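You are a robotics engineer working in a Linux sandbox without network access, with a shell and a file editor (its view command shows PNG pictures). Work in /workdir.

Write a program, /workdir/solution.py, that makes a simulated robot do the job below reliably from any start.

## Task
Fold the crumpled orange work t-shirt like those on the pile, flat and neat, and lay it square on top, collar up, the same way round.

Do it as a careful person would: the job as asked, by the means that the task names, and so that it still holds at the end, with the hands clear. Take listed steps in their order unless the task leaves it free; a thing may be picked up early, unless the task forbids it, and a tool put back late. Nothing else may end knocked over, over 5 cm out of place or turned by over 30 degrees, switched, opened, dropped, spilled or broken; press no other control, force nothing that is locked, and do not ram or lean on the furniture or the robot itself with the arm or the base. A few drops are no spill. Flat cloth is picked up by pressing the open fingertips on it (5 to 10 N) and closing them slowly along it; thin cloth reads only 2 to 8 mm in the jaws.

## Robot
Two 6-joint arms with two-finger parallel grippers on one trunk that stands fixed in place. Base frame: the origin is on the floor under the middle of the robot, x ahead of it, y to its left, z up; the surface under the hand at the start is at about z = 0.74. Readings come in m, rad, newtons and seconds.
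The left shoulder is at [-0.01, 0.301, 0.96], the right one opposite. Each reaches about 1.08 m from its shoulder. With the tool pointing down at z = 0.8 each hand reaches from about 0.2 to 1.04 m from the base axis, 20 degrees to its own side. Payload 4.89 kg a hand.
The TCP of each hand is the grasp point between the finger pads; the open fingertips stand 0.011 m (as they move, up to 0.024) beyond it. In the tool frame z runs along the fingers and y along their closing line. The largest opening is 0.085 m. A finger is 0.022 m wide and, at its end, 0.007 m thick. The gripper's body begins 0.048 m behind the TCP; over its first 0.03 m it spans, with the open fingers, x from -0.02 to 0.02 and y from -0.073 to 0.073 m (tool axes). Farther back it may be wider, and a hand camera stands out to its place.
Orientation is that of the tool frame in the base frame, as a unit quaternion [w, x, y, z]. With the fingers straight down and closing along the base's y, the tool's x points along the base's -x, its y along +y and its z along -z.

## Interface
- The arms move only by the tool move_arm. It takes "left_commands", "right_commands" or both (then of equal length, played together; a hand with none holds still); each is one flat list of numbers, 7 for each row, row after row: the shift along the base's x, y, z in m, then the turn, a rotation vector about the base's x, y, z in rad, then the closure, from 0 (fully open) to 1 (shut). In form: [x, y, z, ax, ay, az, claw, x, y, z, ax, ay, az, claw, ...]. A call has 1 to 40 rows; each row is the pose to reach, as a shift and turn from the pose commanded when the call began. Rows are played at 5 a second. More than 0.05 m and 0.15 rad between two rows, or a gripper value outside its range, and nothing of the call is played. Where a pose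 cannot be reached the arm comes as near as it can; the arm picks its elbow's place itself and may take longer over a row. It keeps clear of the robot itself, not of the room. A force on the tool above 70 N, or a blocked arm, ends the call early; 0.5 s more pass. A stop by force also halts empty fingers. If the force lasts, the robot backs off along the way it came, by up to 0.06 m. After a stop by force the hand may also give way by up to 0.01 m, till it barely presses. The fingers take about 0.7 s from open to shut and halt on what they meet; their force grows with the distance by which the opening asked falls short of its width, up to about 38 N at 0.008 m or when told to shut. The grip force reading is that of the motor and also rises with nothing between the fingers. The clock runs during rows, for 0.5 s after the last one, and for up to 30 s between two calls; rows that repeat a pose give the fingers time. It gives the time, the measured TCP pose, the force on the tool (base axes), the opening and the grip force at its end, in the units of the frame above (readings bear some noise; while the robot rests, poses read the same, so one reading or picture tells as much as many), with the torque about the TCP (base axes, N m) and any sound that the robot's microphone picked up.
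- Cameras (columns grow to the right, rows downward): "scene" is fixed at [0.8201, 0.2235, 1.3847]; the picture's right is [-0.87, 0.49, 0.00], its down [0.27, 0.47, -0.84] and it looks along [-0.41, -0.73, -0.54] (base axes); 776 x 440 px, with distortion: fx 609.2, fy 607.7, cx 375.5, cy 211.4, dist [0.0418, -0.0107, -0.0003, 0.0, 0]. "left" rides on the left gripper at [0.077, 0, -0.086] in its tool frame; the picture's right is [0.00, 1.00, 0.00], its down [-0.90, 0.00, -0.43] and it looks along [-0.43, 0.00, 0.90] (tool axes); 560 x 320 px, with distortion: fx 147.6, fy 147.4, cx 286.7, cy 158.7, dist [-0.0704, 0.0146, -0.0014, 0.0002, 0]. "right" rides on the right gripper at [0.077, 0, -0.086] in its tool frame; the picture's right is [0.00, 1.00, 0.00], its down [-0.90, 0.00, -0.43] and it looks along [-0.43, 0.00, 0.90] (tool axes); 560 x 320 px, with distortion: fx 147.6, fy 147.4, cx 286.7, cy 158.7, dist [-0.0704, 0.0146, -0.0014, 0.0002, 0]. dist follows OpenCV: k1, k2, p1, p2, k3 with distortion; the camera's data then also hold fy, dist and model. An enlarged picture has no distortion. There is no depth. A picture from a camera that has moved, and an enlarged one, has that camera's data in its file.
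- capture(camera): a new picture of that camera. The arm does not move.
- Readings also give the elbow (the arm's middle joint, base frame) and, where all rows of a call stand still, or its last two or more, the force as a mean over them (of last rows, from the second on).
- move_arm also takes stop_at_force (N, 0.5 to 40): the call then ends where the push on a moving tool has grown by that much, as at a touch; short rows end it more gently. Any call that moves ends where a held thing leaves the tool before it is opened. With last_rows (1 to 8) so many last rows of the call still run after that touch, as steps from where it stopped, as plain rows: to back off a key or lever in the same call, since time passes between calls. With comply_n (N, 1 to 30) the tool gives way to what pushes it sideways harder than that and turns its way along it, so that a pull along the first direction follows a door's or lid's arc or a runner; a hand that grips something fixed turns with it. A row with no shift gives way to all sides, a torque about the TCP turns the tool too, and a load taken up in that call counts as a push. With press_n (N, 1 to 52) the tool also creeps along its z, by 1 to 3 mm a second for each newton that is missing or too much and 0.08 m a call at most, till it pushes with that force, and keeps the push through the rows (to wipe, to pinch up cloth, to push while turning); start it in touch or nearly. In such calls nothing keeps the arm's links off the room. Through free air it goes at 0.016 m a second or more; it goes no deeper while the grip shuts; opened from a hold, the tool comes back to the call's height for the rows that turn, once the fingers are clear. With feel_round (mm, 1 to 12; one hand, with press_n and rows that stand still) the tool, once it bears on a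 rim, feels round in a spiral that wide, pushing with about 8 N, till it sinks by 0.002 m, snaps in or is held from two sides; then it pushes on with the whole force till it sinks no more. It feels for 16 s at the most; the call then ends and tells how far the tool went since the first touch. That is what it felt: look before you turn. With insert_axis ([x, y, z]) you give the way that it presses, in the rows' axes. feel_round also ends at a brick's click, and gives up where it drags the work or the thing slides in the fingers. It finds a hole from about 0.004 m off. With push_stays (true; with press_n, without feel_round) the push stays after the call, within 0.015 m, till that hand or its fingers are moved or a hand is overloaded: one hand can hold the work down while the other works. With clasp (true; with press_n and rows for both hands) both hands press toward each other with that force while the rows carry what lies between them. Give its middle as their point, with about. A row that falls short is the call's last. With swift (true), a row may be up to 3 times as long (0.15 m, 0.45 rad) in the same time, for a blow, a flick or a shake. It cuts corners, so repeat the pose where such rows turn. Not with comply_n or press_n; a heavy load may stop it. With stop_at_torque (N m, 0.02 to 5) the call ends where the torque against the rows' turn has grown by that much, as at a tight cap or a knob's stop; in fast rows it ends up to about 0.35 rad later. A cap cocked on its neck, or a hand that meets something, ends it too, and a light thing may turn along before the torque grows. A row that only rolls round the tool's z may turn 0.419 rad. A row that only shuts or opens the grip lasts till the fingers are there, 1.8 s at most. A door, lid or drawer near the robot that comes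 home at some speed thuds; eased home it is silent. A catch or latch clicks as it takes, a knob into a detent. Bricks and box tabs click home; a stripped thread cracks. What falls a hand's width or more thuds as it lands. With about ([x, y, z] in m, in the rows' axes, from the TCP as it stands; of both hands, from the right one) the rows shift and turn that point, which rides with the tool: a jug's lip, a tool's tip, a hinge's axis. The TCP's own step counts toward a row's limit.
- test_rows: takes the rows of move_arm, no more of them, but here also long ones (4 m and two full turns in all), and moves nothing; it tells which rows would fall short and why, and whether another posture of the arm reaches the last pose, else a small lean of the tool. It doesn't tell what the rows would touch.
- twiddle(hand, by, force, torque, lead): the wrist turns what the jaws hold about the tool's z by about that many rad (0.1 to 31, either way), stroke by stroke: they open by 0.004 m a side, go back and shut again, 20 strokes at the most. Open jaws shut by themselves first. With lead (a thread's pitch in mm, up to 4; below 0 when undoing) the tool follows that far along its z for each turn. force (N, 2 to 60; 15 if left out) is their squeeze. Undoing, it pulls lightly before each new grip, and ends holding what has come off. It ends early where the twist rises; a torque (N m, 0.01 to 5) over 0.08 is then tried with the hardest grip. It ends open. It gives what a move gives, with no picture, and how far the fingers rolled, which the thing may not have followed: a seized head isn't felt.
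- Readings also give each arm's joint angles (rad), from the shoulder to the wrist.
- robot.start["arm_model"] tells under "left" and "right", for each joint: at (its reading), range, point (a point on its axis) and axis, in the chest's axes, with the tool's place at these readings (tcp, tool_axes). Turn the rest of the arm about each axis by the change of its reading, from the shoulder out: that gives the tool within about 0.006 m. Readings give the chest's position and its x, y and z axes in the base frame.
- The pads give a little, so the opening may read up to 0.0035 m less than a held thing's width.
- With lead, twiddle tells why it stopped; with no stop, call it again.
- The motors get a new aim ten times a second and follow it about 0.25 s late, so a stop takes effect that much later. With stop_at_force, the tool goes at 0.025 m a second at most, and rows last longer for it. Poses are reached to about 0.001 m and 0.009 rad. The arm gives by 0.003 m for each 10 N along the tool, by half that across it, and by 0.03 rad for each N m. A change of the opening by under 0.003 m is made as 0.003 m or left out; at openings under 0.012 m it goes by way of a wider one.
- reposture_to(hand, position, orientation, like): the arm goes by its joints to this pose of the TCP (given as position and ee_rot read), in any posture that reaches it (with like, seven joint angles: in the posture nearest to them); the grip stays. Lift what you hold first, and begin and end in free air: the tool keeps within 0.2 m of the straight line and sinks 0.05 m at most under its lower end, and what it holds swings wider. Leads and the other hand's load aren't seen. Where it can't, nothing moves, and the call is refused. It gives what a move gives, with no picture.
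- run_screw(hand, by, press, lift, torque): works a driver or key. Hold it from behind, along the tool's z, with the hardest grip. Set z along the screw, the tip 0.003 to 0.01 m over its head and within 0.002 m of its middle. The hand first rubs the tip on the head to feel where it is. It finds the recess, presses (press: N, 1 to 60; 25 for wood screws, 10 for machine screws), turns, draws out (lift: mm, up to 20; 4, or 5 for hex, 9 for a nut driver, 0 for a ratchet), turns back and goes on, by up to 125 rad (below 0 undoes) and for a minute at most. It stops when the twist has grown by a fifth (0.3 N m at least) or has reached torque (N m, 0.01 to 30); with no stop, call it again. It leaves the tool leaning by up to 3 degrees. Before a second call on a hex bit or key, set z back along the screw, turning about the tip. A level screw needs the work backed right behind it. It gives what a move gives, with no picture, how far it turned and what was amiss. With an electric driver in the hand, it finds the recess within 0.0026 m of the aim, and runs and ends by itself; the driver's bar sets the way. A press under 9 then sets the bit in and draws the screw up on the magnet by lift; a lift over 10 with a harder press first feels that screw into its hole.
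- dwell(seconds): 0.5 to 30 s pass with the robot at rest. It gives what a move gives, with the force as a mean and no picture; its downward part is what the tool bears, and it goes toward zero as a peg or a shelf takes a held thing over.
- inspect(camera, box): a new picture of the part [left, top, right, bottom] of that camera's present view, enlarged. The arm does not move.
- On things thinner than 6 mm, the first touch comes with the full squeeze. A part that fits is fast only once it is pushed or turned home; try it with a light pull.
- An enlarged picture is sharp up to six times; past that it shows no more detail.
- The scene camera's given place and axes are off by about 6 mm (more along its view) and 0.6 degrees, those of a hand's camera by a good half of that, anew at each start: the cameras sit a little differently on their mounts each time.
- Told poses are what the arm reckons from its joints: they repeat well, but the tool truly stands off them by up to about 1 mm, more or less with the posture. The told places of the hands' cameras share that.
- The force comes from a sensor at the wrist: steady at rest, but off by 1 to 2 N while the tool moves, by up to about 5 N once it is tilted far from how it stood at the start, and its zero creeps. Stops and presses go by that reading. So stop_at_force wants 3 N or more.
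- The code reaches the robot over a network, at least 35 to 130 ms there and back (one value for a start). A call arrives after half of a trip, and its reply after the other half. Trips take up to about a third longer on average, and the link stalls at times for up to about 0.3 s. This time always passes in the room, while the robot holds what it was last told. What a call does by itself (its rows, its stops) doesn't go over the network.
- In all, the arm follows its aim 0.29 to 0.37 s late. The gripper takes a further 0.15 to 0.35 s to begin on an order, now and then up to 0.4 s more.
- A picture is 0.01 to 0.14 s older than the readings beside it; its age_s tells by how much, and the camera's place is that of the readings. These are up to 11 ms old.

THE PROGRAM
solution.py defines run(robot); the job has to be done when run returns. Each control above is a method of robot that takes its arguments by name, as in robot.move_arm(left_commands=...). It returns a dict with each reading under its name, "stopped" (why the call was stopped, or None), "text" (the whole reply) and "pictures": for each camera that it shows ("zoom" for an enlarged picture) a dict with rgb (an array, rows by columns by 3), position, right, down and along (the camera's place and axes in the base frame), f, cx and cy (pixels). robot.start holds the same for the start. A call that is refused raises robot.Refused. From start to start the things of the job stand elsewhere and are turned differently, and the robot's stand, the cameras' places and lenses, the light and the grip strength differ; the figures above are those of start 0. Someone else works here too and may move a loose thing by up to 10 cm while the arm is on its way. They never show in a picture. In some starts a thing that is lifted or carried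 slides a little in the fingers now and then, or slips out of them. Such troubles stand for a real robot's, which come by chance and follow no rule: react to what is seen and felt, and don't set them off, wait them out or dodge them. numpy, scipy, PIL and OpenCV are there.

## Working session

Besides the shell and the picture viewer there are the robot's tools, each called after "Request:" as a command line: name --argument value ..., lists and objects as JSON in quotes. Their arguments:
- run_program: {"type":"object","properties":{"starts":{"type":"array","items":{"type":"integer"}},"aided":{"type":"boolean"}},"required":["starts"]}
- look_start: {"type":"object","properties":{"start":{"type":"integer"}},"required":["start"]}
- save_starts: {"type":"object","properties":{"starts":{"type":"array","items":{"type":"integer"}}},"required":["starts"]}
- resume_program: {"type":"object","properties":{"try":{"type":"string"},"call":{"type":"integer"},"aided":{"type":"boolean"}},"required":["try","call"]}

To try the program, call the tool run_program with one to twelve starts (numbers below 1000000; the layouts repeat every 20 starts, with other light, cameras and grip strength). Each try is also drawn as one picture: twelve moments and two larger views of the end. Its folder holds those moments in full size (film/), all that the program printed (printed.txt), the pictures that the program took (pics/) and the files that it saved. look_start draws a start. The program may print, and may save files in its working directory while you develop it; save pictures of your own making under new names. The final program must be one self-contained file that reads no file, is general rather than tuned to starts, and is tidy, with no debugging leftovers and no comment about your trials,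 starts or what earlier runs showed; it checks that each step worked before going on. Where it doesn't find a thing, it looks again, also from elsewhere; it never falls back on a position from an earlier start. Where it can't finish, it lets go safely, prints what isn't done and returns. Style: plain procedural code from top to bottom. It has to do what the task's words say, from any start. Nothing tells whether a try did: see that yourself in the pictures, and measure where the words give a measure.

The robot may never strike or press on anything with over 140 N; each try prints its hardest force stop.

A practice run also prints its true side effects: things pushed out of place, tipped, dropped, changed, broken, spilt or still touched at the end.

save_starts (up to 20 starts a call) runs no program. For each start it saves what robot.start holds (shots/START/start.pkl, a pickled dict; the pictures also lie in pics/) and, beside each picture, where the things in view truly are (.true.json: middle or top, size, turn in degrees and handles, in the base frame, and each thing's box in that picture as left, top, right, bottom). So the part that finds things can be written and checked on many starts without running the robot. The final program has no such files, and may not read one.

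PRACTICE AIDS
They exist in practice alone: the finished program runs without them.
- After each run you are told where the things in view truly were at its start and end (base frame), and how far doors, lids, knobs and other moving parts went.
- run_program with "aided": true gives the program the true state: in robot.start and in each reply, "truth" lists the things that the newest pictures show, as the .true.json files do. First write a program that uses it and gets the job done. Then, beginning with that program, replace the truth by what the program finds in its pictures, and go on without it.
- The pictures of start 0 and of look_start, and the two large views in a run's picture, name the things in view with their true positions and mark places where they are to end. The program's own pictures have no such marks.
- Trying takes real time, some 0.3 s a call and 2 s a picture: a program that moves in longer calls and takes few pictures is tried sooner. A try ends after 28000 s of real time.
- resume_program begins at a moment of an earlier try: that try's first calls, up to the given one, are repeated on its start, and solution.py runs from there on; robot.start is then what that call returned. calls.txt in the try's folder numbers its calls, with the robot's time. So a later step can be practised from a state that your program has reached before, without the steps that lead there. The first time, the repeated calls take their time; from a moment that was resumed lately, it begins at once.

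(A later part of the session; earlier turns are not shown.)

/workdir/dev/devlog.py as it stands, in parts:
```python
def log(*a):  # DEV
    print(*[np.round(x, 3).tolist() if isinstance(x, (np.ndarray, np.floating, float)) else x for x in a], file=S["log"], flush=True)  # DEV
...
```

View /workdir/pics/o2.png

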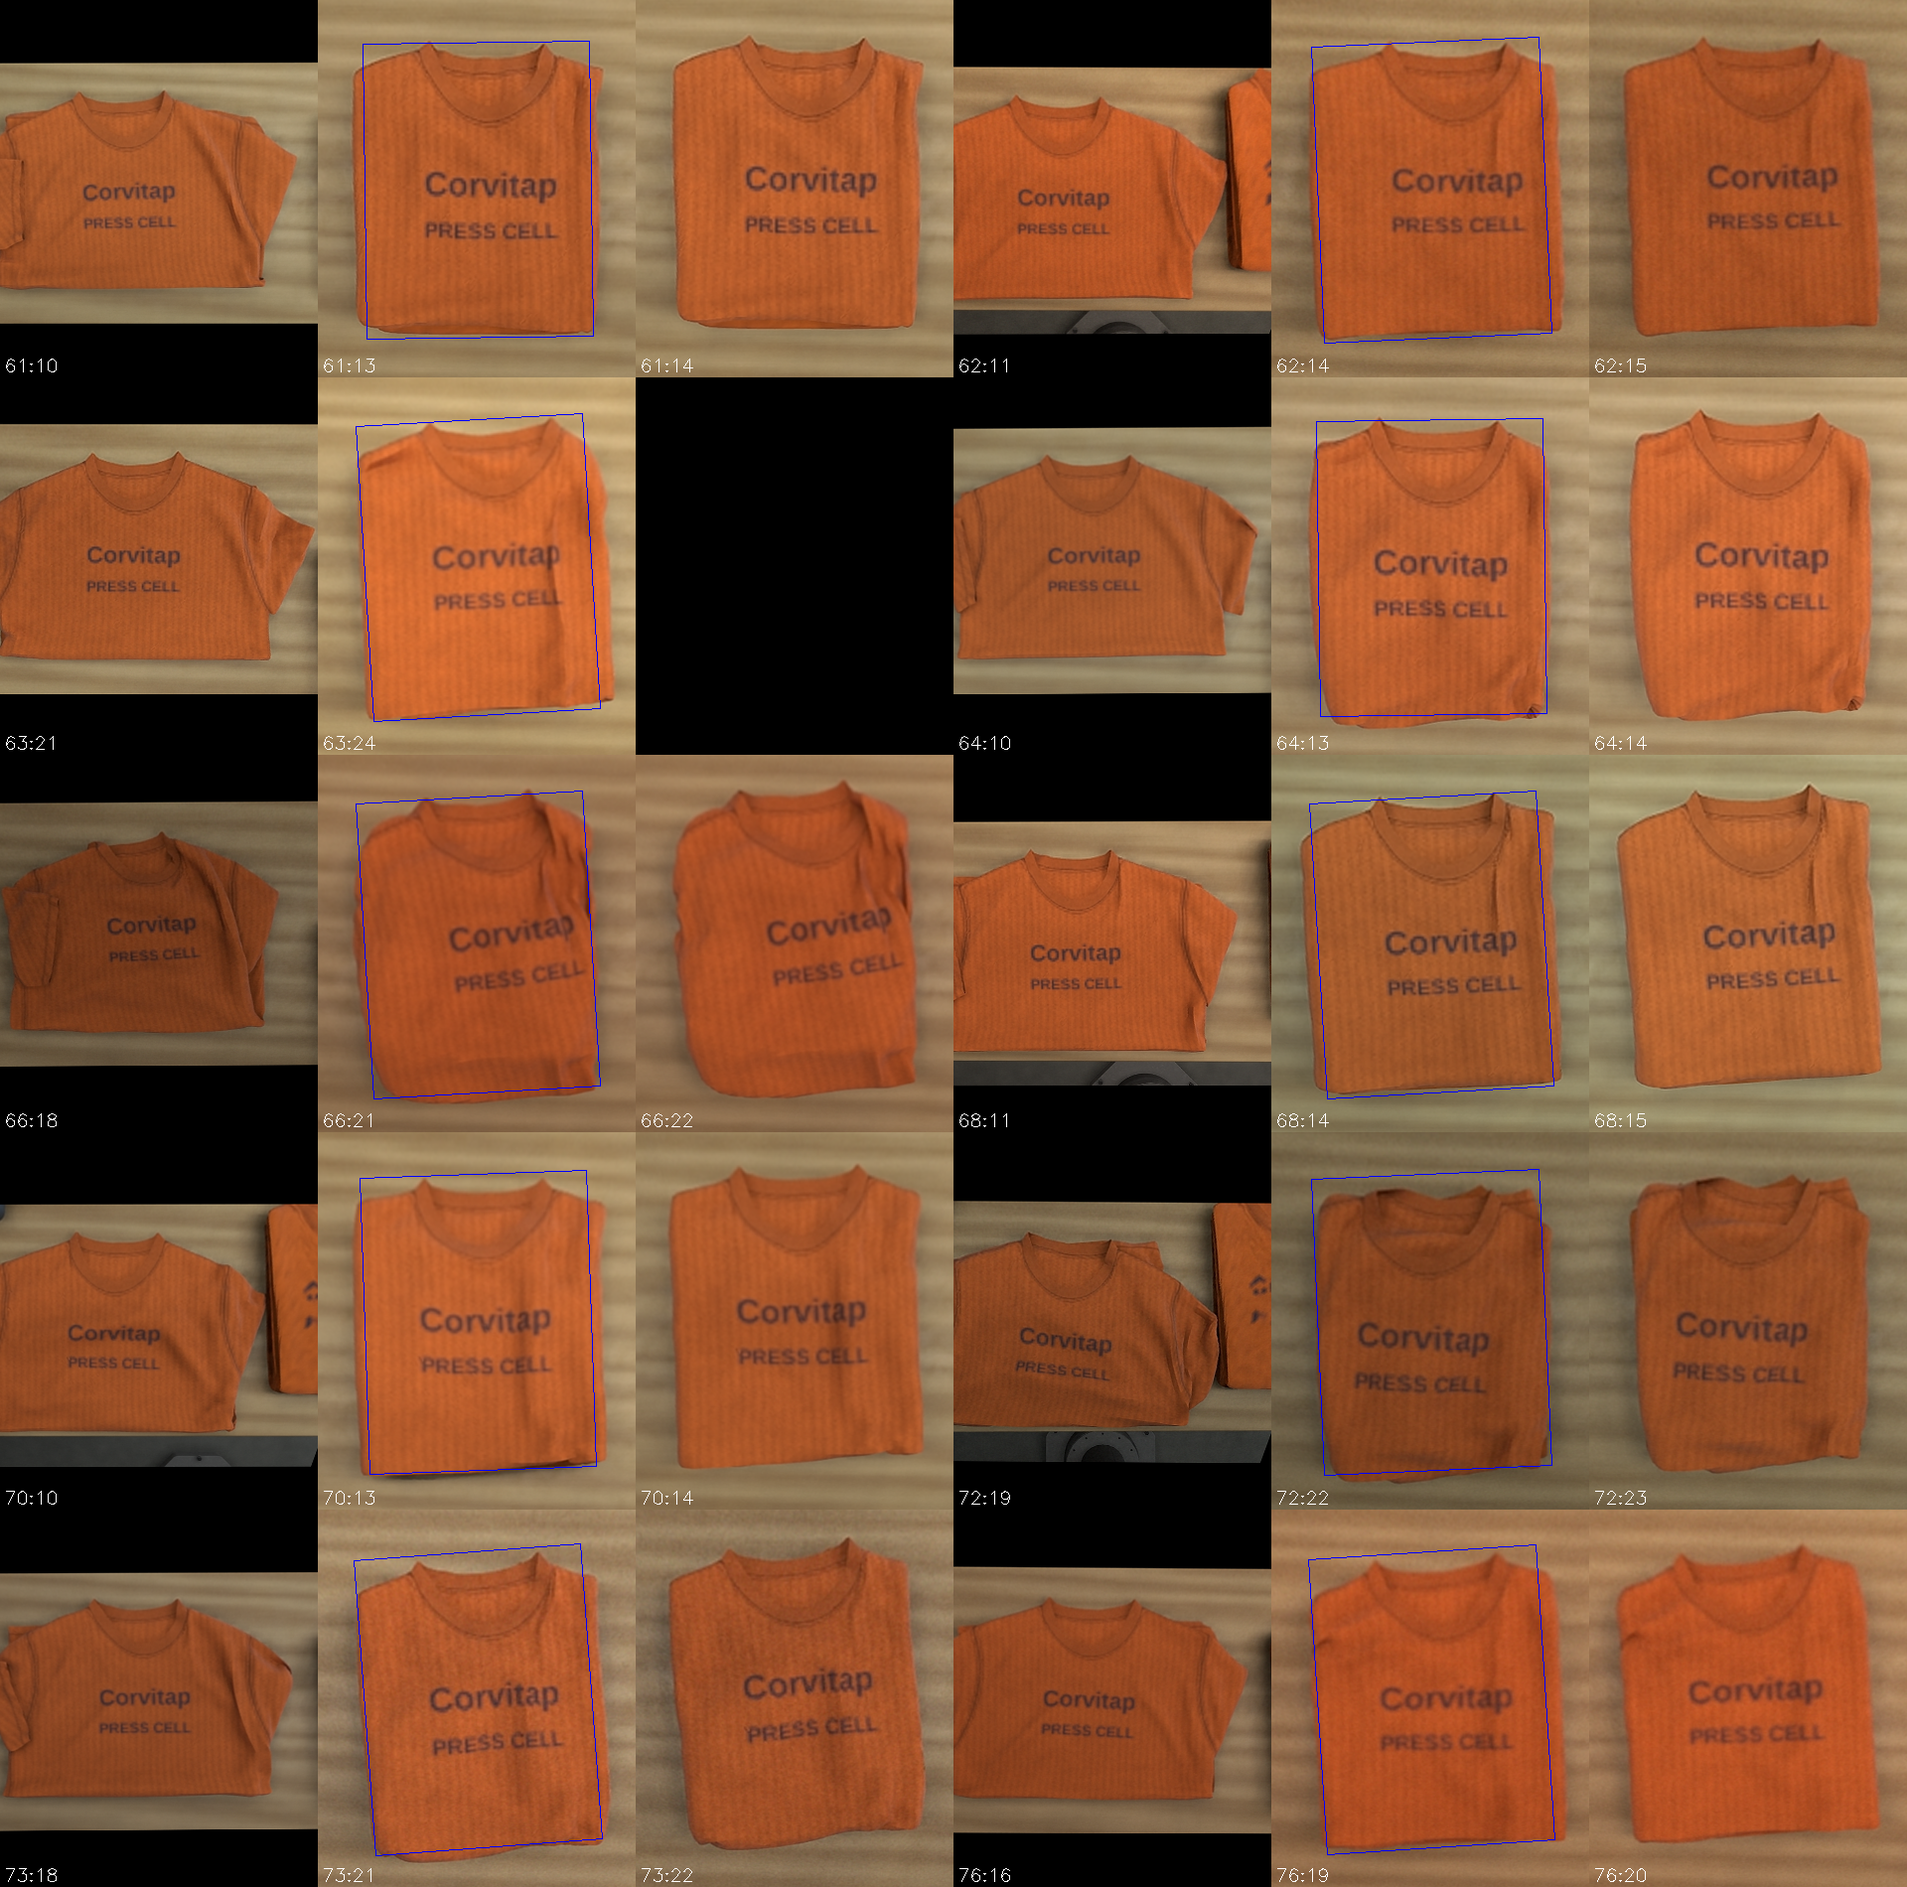

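View /workdir/pics/o1.png

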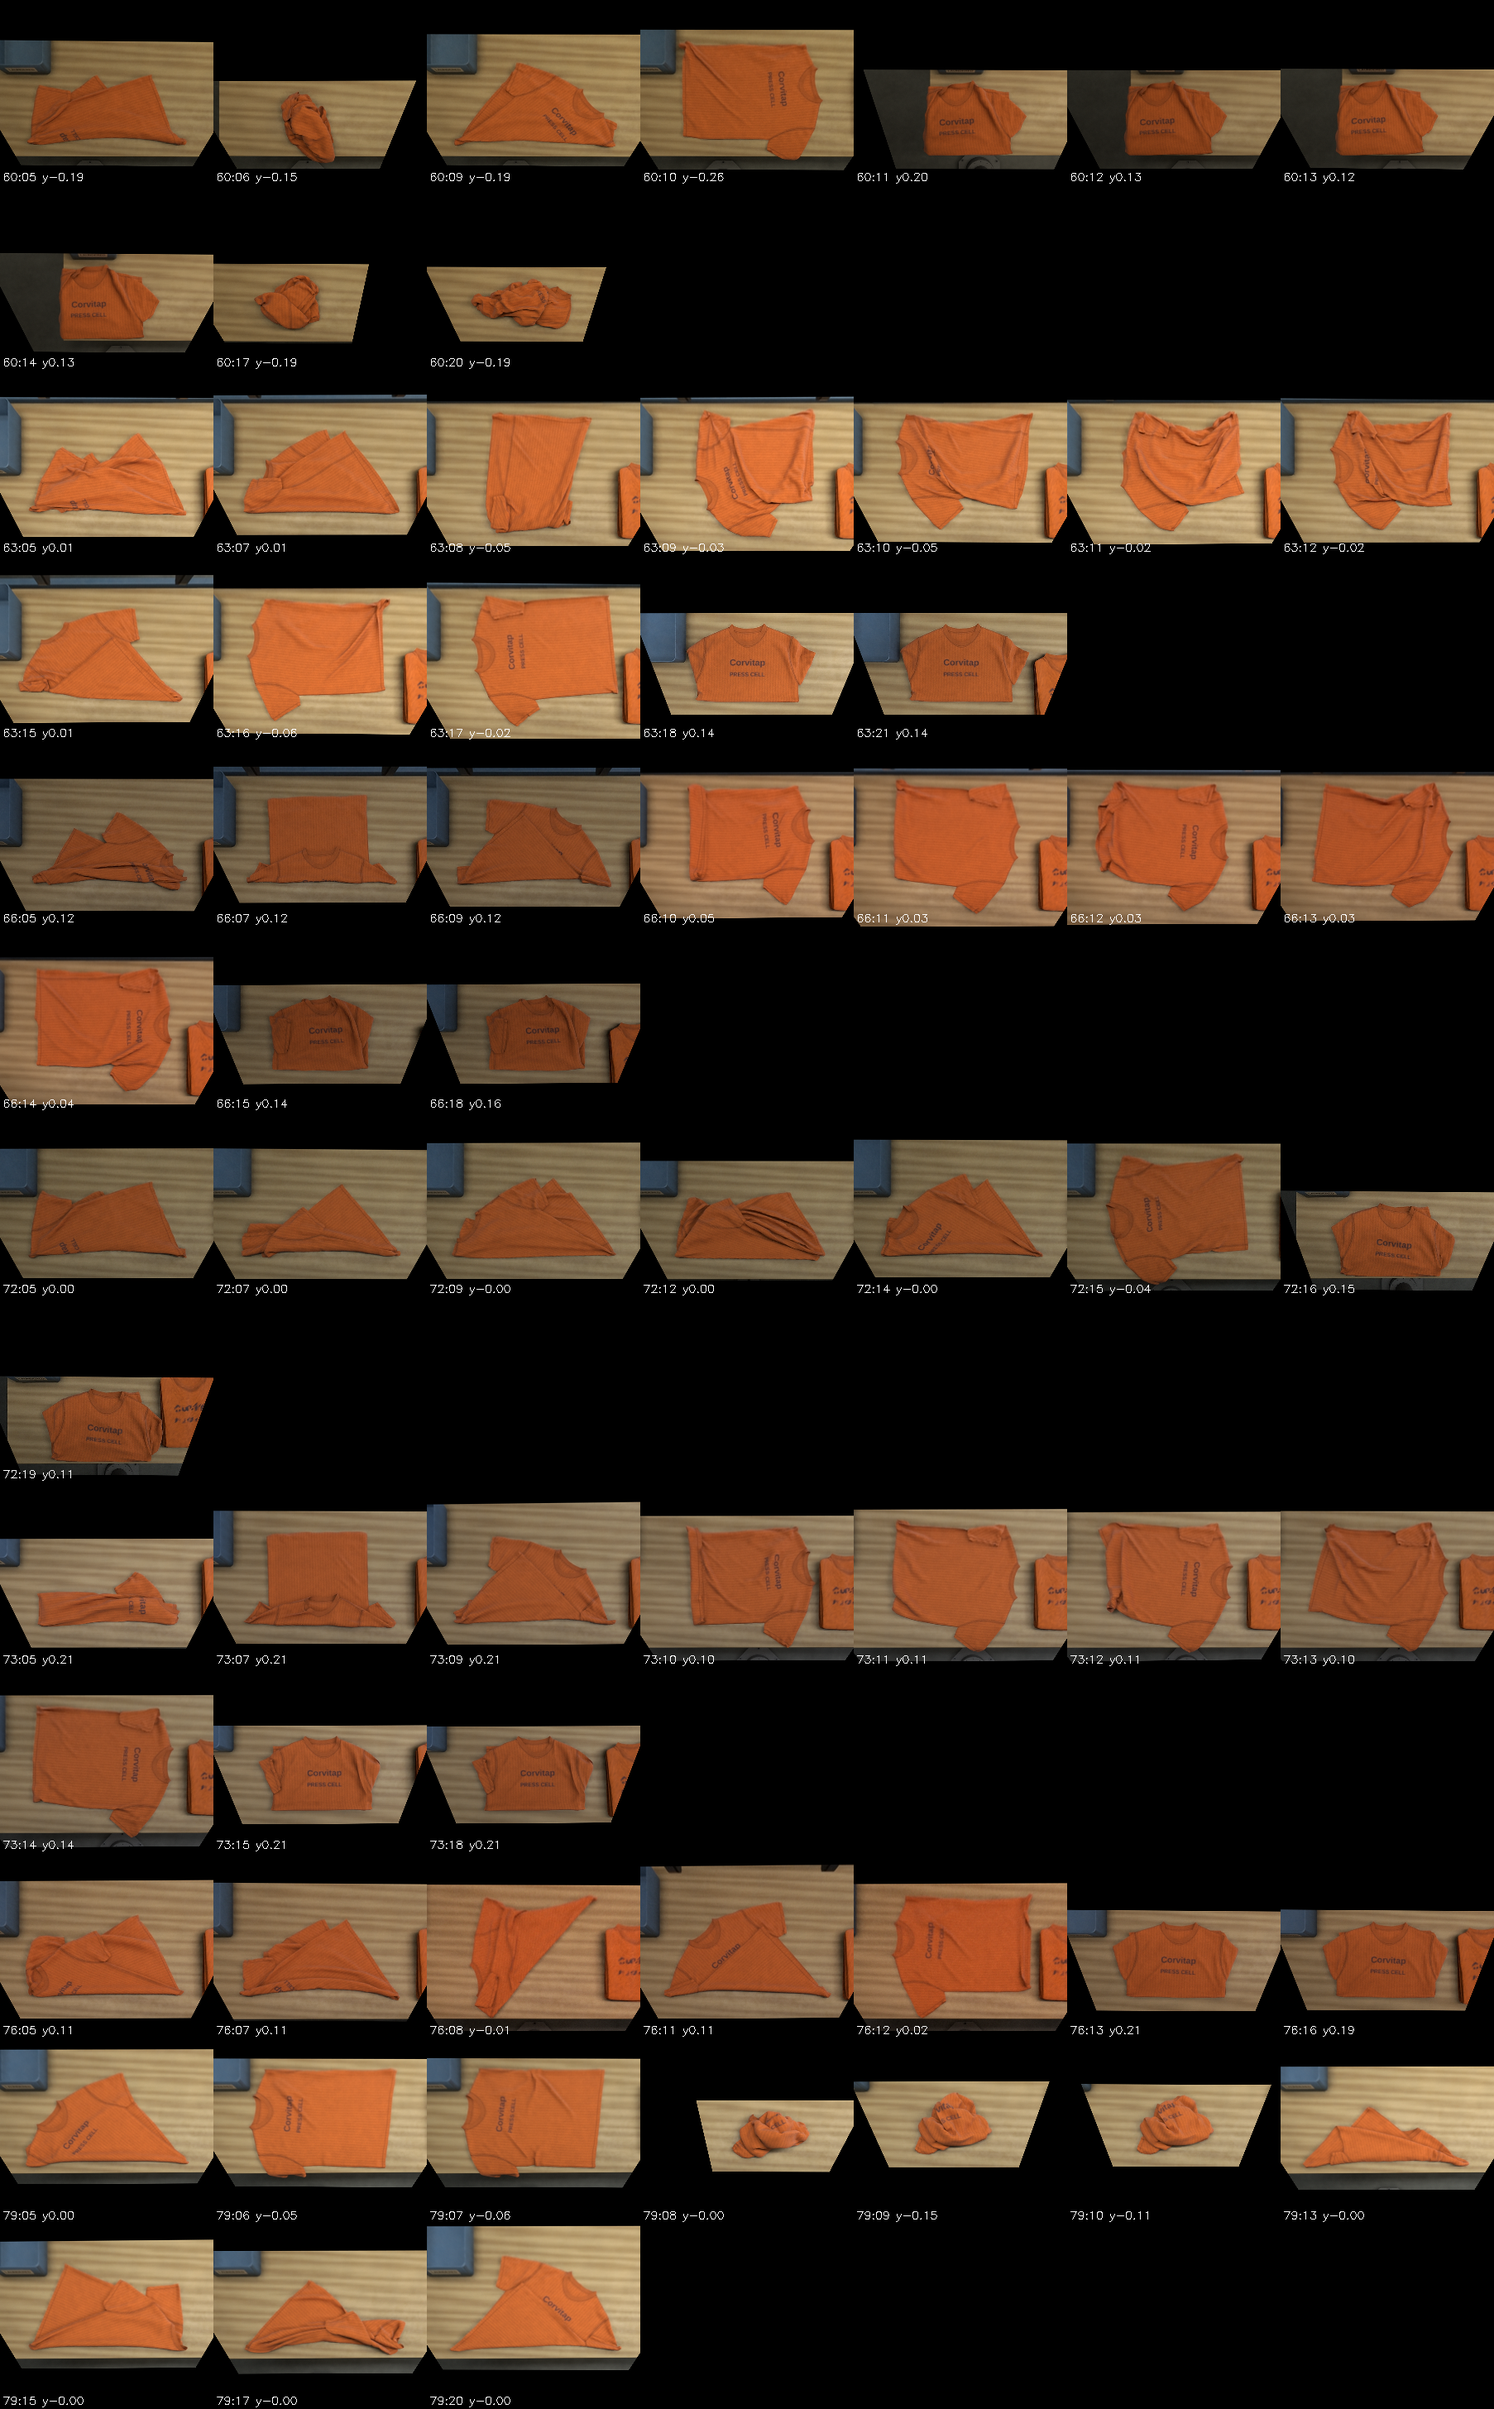

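```bash
cd /workdir && f(){ sed -e 's/real [0-9]* call/c/; s/stop stopped in row/STOP/; s/the force on the tool changed.*got//' | cut -c1-230; }; for s in 62 70; do grep -A6 AMISS runs/021_start$s/log.txt | f; done; echo; grep -A14 "fit 12 " runs/021_start60/log.txt | f; echo; grep -A14 "fit 14 " runs/021_start60/log.txt | f; echo;  grep -A22 "fit 6 " runs/021_start79/log.txt | f; echo; grep -h -B4 "left the tool" runs/021_start{60,72,79}/log.txt | grep -E "closed|pinched|!" | f
```

```text
AMISS ['its size is off', 'its front does not show in the middle']
spot right [0.778, -0.561] 90
[closed] c 118 clk 329.2 stop None | l [0.4193, 0.6207, 1.147] F[0.5, -0.2, -0.6] w0.0852 g0.1 | r [0.7777, -0.562, 0.8113] F[-1.1, 1.3, 6.8] w0.0 g10.8
[pinched] c 119 clk 330.7 stop None | l [0.4195, 0.6205, 1.147] F[0.4, -0.1, -0.8] w0.0852 g0.0 | r [0.7776, -0.562, 0.8196] F[0.4, 1.2, 0.0] w0.0 g10.7
[END] c 129 clk 348.8 stop None | l [0.4195, 0.6205, 1.1471] F[0.7, -0.3, 0.0] w0.0852 g0.1 | r [0.4199, -0.6196, 1.1465] F[0.8, 0.9, 0.1] w0.0828 g0.0
AMISS ['its size is off']
spot right [0.874, -0.559] 90
[closed] c 106 clk 301.8 stop None | l [0.4195, 0.6194, 1.1453] F[-0.4, 0.7, -1.0] w0.0847 g0.1 | r [0.8736, -0.5588, 0.8111] F[-1.1, -0.6, 6.7] w0.0015 g41.4
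[pinched] c 107 clk 303.4 stop None | l [0.4197, 0.6193, 1.1453] F[-0.3, 0.5, -0.7] w0.0847 g0.0 | r [0.8736, -0.5586, 0.8197] F[0.0, -0.5, -0.7] w0.0 g33.0
[END] c 117 clk 323.1 stop None | l [0.4198, 0.6193, 1.1453] F[-0.5, -0.2, -0.9] w0.0847 g0.1 | r [0.4201, -0.6196, 1.1465] F[0.9, 0.4, -0.6] w0.0851 g0.0

  fit 12 [0.037, 0.256, 4.415] score 0.906 area 0.141 print 1 sides []
  edges [0.122, 0.0, 0.0, 0.965] lengths [0.627, 0.623] width 0.195
spot left [0.69, 0.148] -90
    ! stopped stopped in row 2 (left hand): the force on the tool passed its limit at 70 N (the readings are from after the stop); the commanded pose is now the measured one
[closed] c 115 clk 328.0 stop None | l [0.6879, 0.1483, 0.7673] F[-1.7, 0.1, 7.6] w0.0 g13.6 | r [0.4198, -0.6209, 1.1506] F[0.1, 0.2, 0.1] w0.0851 g0.0
[pinched] c 116 clk 329.5 stop None | l [0.6887, 0.1491, 0.7767] F[0.3, -0.3, -0.8] w0.0 g12.8 | r [0.4201, -0.6209, 1.1505] F[0.0, 0.3, 0.1] w0.0851 g0.0
[LOOK] c 120 clk 335.6 stop None | l [0.5053, 0.1302, 1.2896] F[0.0, -0.7, -0.4] w0.0828 g0.0 | r [0.4201, -0.6209, 1.1506] F[-0.1, 0.0, -0.2] w0.0851 g0.1
  fit 13 [0.037, 0.248, 4.429] score 0.869 area 0.141 print 1 sides []
  edges [0.22, 0.0, 0.0, 0.947] lengths [0.629, 0.619] width 0.199
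spot left [0.67, 0.335] -90
[closed] c 125 clk 352.2 stop None | l [0.6702, 0.3356, 0.7677] F[-1.4, -0.6, 7.0] w0.0 g9.9 | r [0.4199, -0.621, 1.1506] F[0.1, -0.1, -0.3] w0.0851 g0.0
[pinched] c 126 clk 353.7 stop None | l [0.67, 0.3358, 0.7773] F[0.4, -0.6, -0.3] w0.0 g10.2 | r [0.42, -0.6209, 1.1506] F[0.1, -0.2, -0.1] w0.0851 g0.1
[LOOK] c 130 clk 359.6 stop None | l [0.5054, 0.1326, 1.2893] F[-0.3, 0.4, -0.4] w0.0851 g0.0 | r [0.42, -0.621, 1.1505] F[-0.1, 0.1, -0.1] w0.0851 g0.0
  fit 14 [0.045, 0.262, 4.4] score 0.864 area 0.138 print 1 sides []
  edges [0.049, 0.0, 0.0, 0.947] lengths [0.627, 0.619] width 0.183

  fit 14 [0.045, 0.262, 4.4] score 0.864 area 0.138 print 1 sides []
  edges [0.049, 0.0, 0.0, 0.947] lengths [0.627, 0.619] width 0.183
spot left [0.375, 0.121] -90
[closed] c 135 clk 372.8 stop None | l [0.3751, 0.1214, 0.7678] F[0.9, -0.1, 5.4] w0.0023 g21.1 | r [0.42, -0.6209, 1.1506] F[-0.5, 0.2, 0.2] w0.0851 g0.0
[pinched] c 136 clk 374.4 stop None | l [0.375, 0.1217, 0.7771] F[-0.1, -0.2, -0.8] w0.0023 g21.3 | r [0.4201, -0.6209, 1.1506] F[-0.5, 0.1, 0.1] w0.0851 g0.1
[hung] c 137 clk 380.1 stop None | l [0.5039, 0.0146, 1.65] F[-0.6, 0.2, -2.8] w0.0023 g20.4 | r [0.4201, -0.6209, 1.1505] F[-0.7, 0.7, -0.3] w0.0851 g0.0
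spot right [0.471, 0.364] 90
[closed] c 144 clk 398.2 stop None | l [0.5194, 0.5503, 1.092] F[0.5, -0.1, -1.4] w0.0023 g21.2 | r [0.4712, 0.3633, 0.7515] F[-0.1, -0.2, 0.0] w0.0 g17.0
[pinched] c 145 clk 399.7 stop None | l [0.5194, 0.5503, 1.0919] F[0.5, -0.1, -1.4] w0.0023 g20.9 | r [0.4715, 0.3634, 0.7638] F[0.3, 0.2, -0.5] w0.0 g17.1
spot right [0.473, 0.364] 90
[closed] c 152 clk 415.8 stop None | l [0.5191, 0.5505, 1.0918] F[-0.1, -0.2, -1.3] w0.0023 g21.0 | r [0.4732, 0.364, 0.7439] F[0.6, 0.0, 0.5] w0.0 g17.9
[pinched] c 153 clk 417.4 stop None | l [0.5192, 0.5505, 1.0917] F[-0.1, 0.0, -1.2] w0.0023 g21.0 | r [0.473, 0.364, 0.7557] F[-0.3, -0.1, 0.0] w0.0 g17.9
[LOOK] c 160 clk 441.7 stop None | l [0.4199, 0.6202, 1.1478] F[0.6, -0.5, -0.2] w0.0848 g0.1 | r [0.5048, -0.1876, 1.292] F[0.5, 0.1, 0.7] w0.0841 g0.0
  fit 17 [0.443, 0.488, 3.28] score 0.508 area 0.054 print 0 sides []
  edges [0.0, 0.0, 0.0, 0.684] lengths [0.635, 0.63] width 0.03

  fit 6 [0.701, -0.38, -0.078] score 1.771 area 0.306 print 1 sides [-1, 1]
  edges [1.0, 1.0, 1.0, 1.0] lengths [0.632, 0.634] width 0.433
take [0.5, -0.051] [0.932, -0.084] 85.551 0.06 [[-105, 0], [-90, 0]]
[closed] c 52 clk 150.5 stop None | l [0.488, -0.0459, 0.7665] F[0.3, -2.3, 10.9] w0.0 g9.6 | r [0.9286, -0.0845, 0.7684] F[0.7, 0.2, 7.5] w0.0044 g32.7
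[pinched] c 53 clk 152.1 stop None | l [0.488, -0.0464, 0.7749] F[-0.3, -2.7, 1.3] w0.0 g9.2 | r [0.9283, -0.0845, 0.7764] F[0.7, 0.0, 0.3] w0.004 g32.6
[LOOK] c 57 clk 158.8 stop None | l [0.4197, 0.6187, 1.146] F[0.2, -0.3, 0.5] w0.0845 g0.0 | r [0.6074, -0.0613, 1.2877] F[0.3, 0.1, 0.1] w0.0836 g0.0
  fit 7 [0.702, -0.382, -0.078] score 1.757 area 0.3 print 1 sides [-1, 1]
  edges [1.0, 1.0, 1.0, 1.0] lengths [0.62, 0.614] width 0.434
take [0.502, -0.057] [0.936, -0.083] 86.546 0.06 [[-105.0, 0.0], [-90.0, 0.0]]
[closed] c 61 clk 176.1 stop None | l [0.4904, -0.0543, 0.7659] F[0.4, -4.2, 10.1] w0.0077 g5.8 | r [0.9324, -0.0837, 0.7678] F[0.7, -0.2, 7.1] w0.0077 g4.4
[pinched] c 62 clk 178.4 stop None | l [0.4909, -0.0539, 0.7743] F[0.1, -2.9, 1.9] w0.0073 g5.2 | r [0.9323, -0.0838, 0.7762] F[0.3, -0.3, 0.4] w0.0035 g32.8
    ! stopped stopped in row 2 (left hand): 
[taut] c 64 clk 185.1 STOP 2 (left hand):  | l [0.7198, 0.533, 1.2199] F[0.1, 0.6, 1.3] w0.0 g15.1 | r [0.713, 0.0596, 1.219] F[0.3, -0.8, -0.6] w0.0035 g33.1
taut 0.434 0.027 from 0.387
[LOOK] c 72 clk 205.6 stop None | l [0.4205, 0.6194, 1.1501] F[1.0, 0.2, 0.5] w0.0845 g0.0 | r [0.6079, 0.0001, 1.2918] F[0.8, 0.0, -0.1] w0.0851 g0.1
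  fit 8 [1.179, 0.044, 1.852] score 0.66 area 0.052 print 0 sides []
  edges [0.0, 0.0, 0.0, 0.895] lengths [0.627, 0.625] width 0.03
spot right [0.729, -0.102] 90
    ! stopped stopped in row 2 (right hand): 
[closed] c 77 clk 218.5 stop None | l [0.4204, 0.6194, 1.1501] F[0.6, -0.2, 0.1] w0.0845 g0.1 | r [0.7301, -0.1006, 0.7706] F[0.0, -0.2, 6.3] w0.0015 g33.3
[pinched] c 78 clk 220.1 stop None | l [0.4205, 0.6194, 1.15] F[0.5, 0.1, 0.1] w0.0845 g0.2 | r [0.7294, -0.1006, 0.7797] F[0.9, -0.3, 0.2] w0.0015 g32.6
    ! stopped stopped in row 9 (right hand): the held thing left the tool; the commanded pose is now the measured one
[hung] c 79 clk 222.4 STOP 9 (right hand): the held thing left the tool; the commanded pose is now the measured one | l [0.4207, 0.6193, 1.15] F[-0.1, -0.2, 0.7] w0.0845 g0.0 | r [0.7153, -0.0885, 1.102] F[0.8, -0.4, -0.1] w0.0 g2

[closed] c 41 clk 115.6 stop None | l [0.4196, 0.6211, 1.1494] F[0.6, -0.2, 0.6] w0.0851 g0.0 | r [0.7163, -0.3823, 0.7664] F[-1.5, 0.4, 7.4] w0.0059 g4.4
[pinched] c 42 clk 117.1 stop None | l [0.4198, 0.621, 1.1494] F[0.5, -0.2, 0.4] w0.0851 g0.0 | r [0.7157, -0.3823, 0.7757] F[0.2, 1.3, -0.4] w0.0052 g3.0
    ! stopped stopped in row 26 (right hand): the held thing left the tool; the commanded pose is now the measured one
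[closed] c 185 clk 524.5 stop None | l [0.5193, 0.5499, 1.0917] F[0.5, -0.7, 0.1] w0.0029 g21.8 | r [0.5526, -0.0163, 0.7672] F[-1.4, -0.5, 7.6] w0.0068 g3.6
[pinched] c 186 clk 526.0 stop None | l [0.5195, 0.55, 1.0916] F[0.4, -0.5, 0.1] w0.0029 g22.1 | r [0.5523, -0.016, 0.7763] F[-1.3, 0.5, 0.1] w0.0065 g1.9
    ! stopped stopped in row 5 (right hand): the held thing left the tool; the commanded pose is now the measured one
    ! stopped stopped in row 6 (left hand): the held thing left the tool; the commanded pose is now the measured one
[closed] c 185 clk 526.6 STOP 6 (left hand): the held thing left the tool; the commanded pose is now the measured one | l [0.5787, -0.024, 0.7689] F[0.3, 0.4, 2.1] w0.0168 g1.1 | r [0.3248, -0.0261, 0.7687] F[-0.3, -0.3, 2.5] w0.0
    ! stopped stopped in row 2 (right hand): 
[closed] c 77 clk 218.5 stop None | l [0.4204, 0.6194, 1.1501] F[0.6, -0.2, 0.1] w0.0845 g0.1 | r [0.7301, -0.1006, 0.7706] F[0.0, -0.2, 6.3] w0.0015 g33.3
[pinched] c 78 clk 220.1 stop None | l [0.4205, 0.6194, 1.15] F[0.5, 0.1, 0.1] w0.0845 g0.2 | r [0.7294, -0.1006, 0.7797] F[0.9, -0.3, 0.2] w0.0015 g32.6
    ! stopped stopped in row 9 (right hand): the held thing left the tool; the commanded pose is now the measured one
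```

```bash
cd /workdir && python3 - <<'EOF'
import glob,re
rows=[]
for d in sorted(glob.glob('runs/021_*')):
    L=open(d+'/log.txt').read().split('\n'); o=[]
    for i,l in enumerate(L):
        if l.startswith('[closed]'):
            j=next(k for k in range(i,len(L)) if L[k].startswith('[pinched]'))
            a=re.findall(r'\| (\w) \[[^\]]*, (\S+)\] F\[[^\]]*, (\S+)\] w(\S+) g(\S+)',l); b=re.findall(r'w(\S+) g(\S+)',L[j])
            for (h,z,fz,w,g),(w2,g2) in zip(a,b):
                if float(z)<0.83 and (float(g)<10 or abs(float(w)-float(w2))>0.001): o.append(f"{float(w)*1e3:.1f}/{float(g):.0f}>{float(w2)*1e3:.1f}/{float(g2):.0f}")
    print(d[-2:],' '.join(o))
EOF
grep -E "^     T" -h <(python3 dev/lg.py 021_start7[0236]) | cut -c1-120 | head -20
```

```text
60 7.2/4>6.5/3 5.9/4>5.2/3 7.6/5>7.2/4 5.9/5>5.9/5 6.8/4>2.0/22 0.0/10>0.0/10 6.5/4>3.2/22 5.9/3>5.2/3 6.8/4>6.5/2 6.5/6>5.2/4 7.6/7>6.8/5
61 7.6/3>4.0/29 7.2/3>4.0/30 6.8/5>2.7/30
62 7.2/3>4.4/28 5.6/2>6.0/3 8.1/3>3.2/23 6.0/2>3.6/28 7.5/3>3.2/24
63 5.9/2>2.2/26 8.1/7>6.3/3 6.3/2>3.3/26 5.9/2>3.3/26 5.2/3>2.2/26 5.2/3>2.2/26 7.0/5>2.2/26 5.9/5>3.7/26 6.7/5>3.7/26
64 6.8/5>4.3/41
66 8.1/6>7.5/4 8.7/5>4.8/28 8.1/6>3.6/30 7.2/3>2.7/27 7.2/4>3.9/30 8.7/5>5.1/28 8.4/3>3.6/22
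68 6.8/3>4.0/26 8.4/9>8.0/8 8.0/7>7.6/7 5.2/4>4.8/2 4.4/3>3.2/26 6.4/7>4.4/26 6.4/4>2.4/26 8.4/4>3.6/19 8.0/4>3.6/21 8.4/6>7.6/4
70 7.3/5>3.5/41 5.3/5>4.8/4 4.4/7>3.5/5 6.4/5>3.5/41 5.9/5>3.3/41 7.3/5>4.4/41 8.4/9>7.9/7 8.4/8>8.4/7 1.5/41>0.0/33
72 5.6/7>3.2/43 5.6/9>5.3/8 5.6/6>5.6/5 7.6/4>2.4/30 5.6/4>3.2/43 16.8/1>5.6/29 6.5/2>1.9/41
73 8.0/4>3.6/28 6.4/7>5.6/4 8.0/6>3.6/33 7.2/5>4.4/36 6.4/8>6.0/6 5.6/4>2.7/37 6.8/4>2.7/34
76 5.9/6>3.3/37 4.8/5>4.4/4 6.8/10>6.8/9 5.9/6>3.3/37 5.5/4>3.5/37 6.4/8>5.5/6 5.5/5>3.5/37 5.5/5>5.5/3 7.7/6>4.0/37 5.5/4>3.3/36 8.8/9>8.4/7
79 7.9/5>3.5/29 0.0/10>0.0/9 7.7/6>7.3/5 7.7/4>3.5/33 7.3/5>4.0/32 7.3/5>2.9/30 7.3/5>7.3/3 7.7/4>4.0/32 7.9/8>7.3/5 8.4/4>4.8/28
     T[[-0.2,0.286],[0.221,0.261],[0.229,0.25],[-0.235,0.218],[0.017,0.346]]
     T[[-0.22,0.279],[0.201,0.259],[0.209,0.248],[-0.254,0.211],[-0.004,0.342]]
     T[[0.877,-0.169,0.93],[0.874,-0.186,1.228],[0.814,-0.225,1.124],[0.803,-0.129,0.827]]
     T[[-0.046,0.09],[0.068,0.114],[-0.03,0.039],[0.021,0.025],[0.015,0.167]]0.814
     T[[-0.136,0.273],[0.173,0.311],[0.281,0.172],[-0.227,0.234],[0.034,0.329]]
     T[[-0.176,0.278],[0.133,0.316],[0.232,0.177],[-0.267,0.239],[-0.006,0.334]]
     T[[0.657,-0.457,0.861],[0.72,-0.383,1.25],[0.573,-0.424,1.127],[0.611,-0.35,0.801]]
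     T[[0.064,0.072],[0.094,0.154],[-0.024,0.001],[0.037,0.053],[0.007,0.163]]0.83
     T[[-0.22,0.306],[0.188,0.257],[0.226,0.233],[-0.262,0.247],[-0.008,0.345]]
     T[[-0.216,0.303],[0.191,0.247],[0.229,0.223],[-0.259,0.245],[-0.003,0.339]]
     T[[0.654,-0.417,0.913],[0.673,-0.392,1.213],[0.611,-0.416,1.108],[0.6,-0.317,0.825]]
     T[[-0.01,0.063],[0.052,0.093],[-0.041,0.028],[0.017,0.028],[0.01,0.161]]0.829
     T[[-0.209,0.304],[0.222,0.286],[0.234,0.231],[-0.26,0.238],[0.018,0.342]]
     T[[-0.228,0.305],[0.203,0.291],[0.215,0.236],[-0.279,0.239],[-0.002,0.345]]
     T[[0.709,-0.366,0.933],[0.701,-0.424,1.244],[0.609,-0.434,1.123],[0.618,-0.32,0.819]]
     T[[-0.051,0.118],[0.079,0.139],[-0.03,0.029],[0.025,0.051],[0.013,0.164]]0.819
```

```bash
cd /workdir/dev; wc -l *.py; cat mk.sh; cat head.py; cat devlog.py
```

```text
    15 cs.py
    22 devlog.py
    22 e1.py
    29 e10.py
    65 e11.py
    67 e12.py
    16 e13.py
    21 e14.py
    26 e15.py
    28 e2.py
    33 e3.py
    18 e4.py
    13 e5.py
    15 e6.py
    55 e7.py
    55 e8.py
    65 e9.py
    37 fake.py
    12 fl.py
    20 head.py
   444 job.py
   313 job_lib.py
   344 job_v2.py
   420 job_v3.py
    23 lg.py
   285 lib0.py
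    10 m1.py
    16 m2.py
    10 m3.py
   244 move.py
   167 move_v1.py
   207 move_v2.py
   241 move_v3.py
    11 o3.py
    10 o4.py
     1 par.py
    22 pk.py
   317 see.py
   113 see_old.py
   171 see_v1.py
   251 see_v2.py
   305 see_v3.py
    18 sheet.py
     6 show.py
    17 t_fit.py
    21 t_fit2.py
    17 t_pile.py
    13 t_room.py
    26 t_wr.py
    29 vis.py
  4706 total
#!/bin/bash
cd /workdir/dev; cat head.py devlog.py see.py move.py "$@" > ../solution.py; python3 -c "import ast;ast.parse(open('/workdir/solution.py').read())"
"""Spreads a crumpled t-shirt, folds it and lays it on the pile."""
import re
import time, pickle  # DEV

import cv2
import numpy as np
from scipy.spatial import cKDTree
from scipy.spatial.transform import Rotation

HANDS = ("left", "right")
SIDE = {"left": 1, "right": -1}
OTHER = {"left": "right", "right": "left"}
ARM_BASE = {"left": np.array([0.06, 0.42]), "right": np.array([0.06, -0.42])}
TABLE = 0.74
PILE_TOP, PILE_WIDTH, PILE_LENGTH = 0.779, 0.286, 0.372
FOLD_AT = 0.313
PATIENCE = 680

# What the program knows: the robot, its last reply, the commanded poses and what has been seen of the room.
S = {}


def log(*a):  # DEV
    print(*[np.round(x, 3).tolist() if isinstance(x, (np.ndarray, np.floating, float)) else x for x in a], file=S["log"], flush=True)  # DEV
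def truth(r=None):  # DEV
    t = [x for x in (r or S["last"]).get("truth", []) if "work" in x["name"]]  # DEV
    return t[0] if t else None  # DEV
def status(tag):  # DEV
    r = S["last"]  # DEV
    log(f"[{tag}] real {time.time()-S['t0']:.0f} call {S['calls']} clk {r['clock']} stop {r['stopped']}", *[f"| {h[0]} {r[h+'_position']} F{r[h+'_ft_force']} w{r[h+'_gripper_width']} g{r[h+'_finger_force']}" for h in HANDS])  # DEV
def keep(name, p):  # DEV
    S["n"] += 1  # DEV
    pickle.dump(p, open(f"p{S['n']:02d}_{name}.pkl", "wb"))  # DEV
    return p  # DEV
def shot(cam, name):  # DEV
    return keep(name, S["robot"].capture(camera=cam)["pictures"][cam])  # DEV
class Counted:  # DEV
    def __init__(self, robot): self.robot, self.start, self.Refused = robot, robot.start, robot.Refused  # DEV
    def __getattr__(self, name):  # DEV
        S["calls"] += 1  # DEV
        if S["calls"] > 900 or time.time() - S["t0"] > LIMIT: raise SystemError("watchdog")  # DEV
        return getattr(self.robot, name)  # DEV
```

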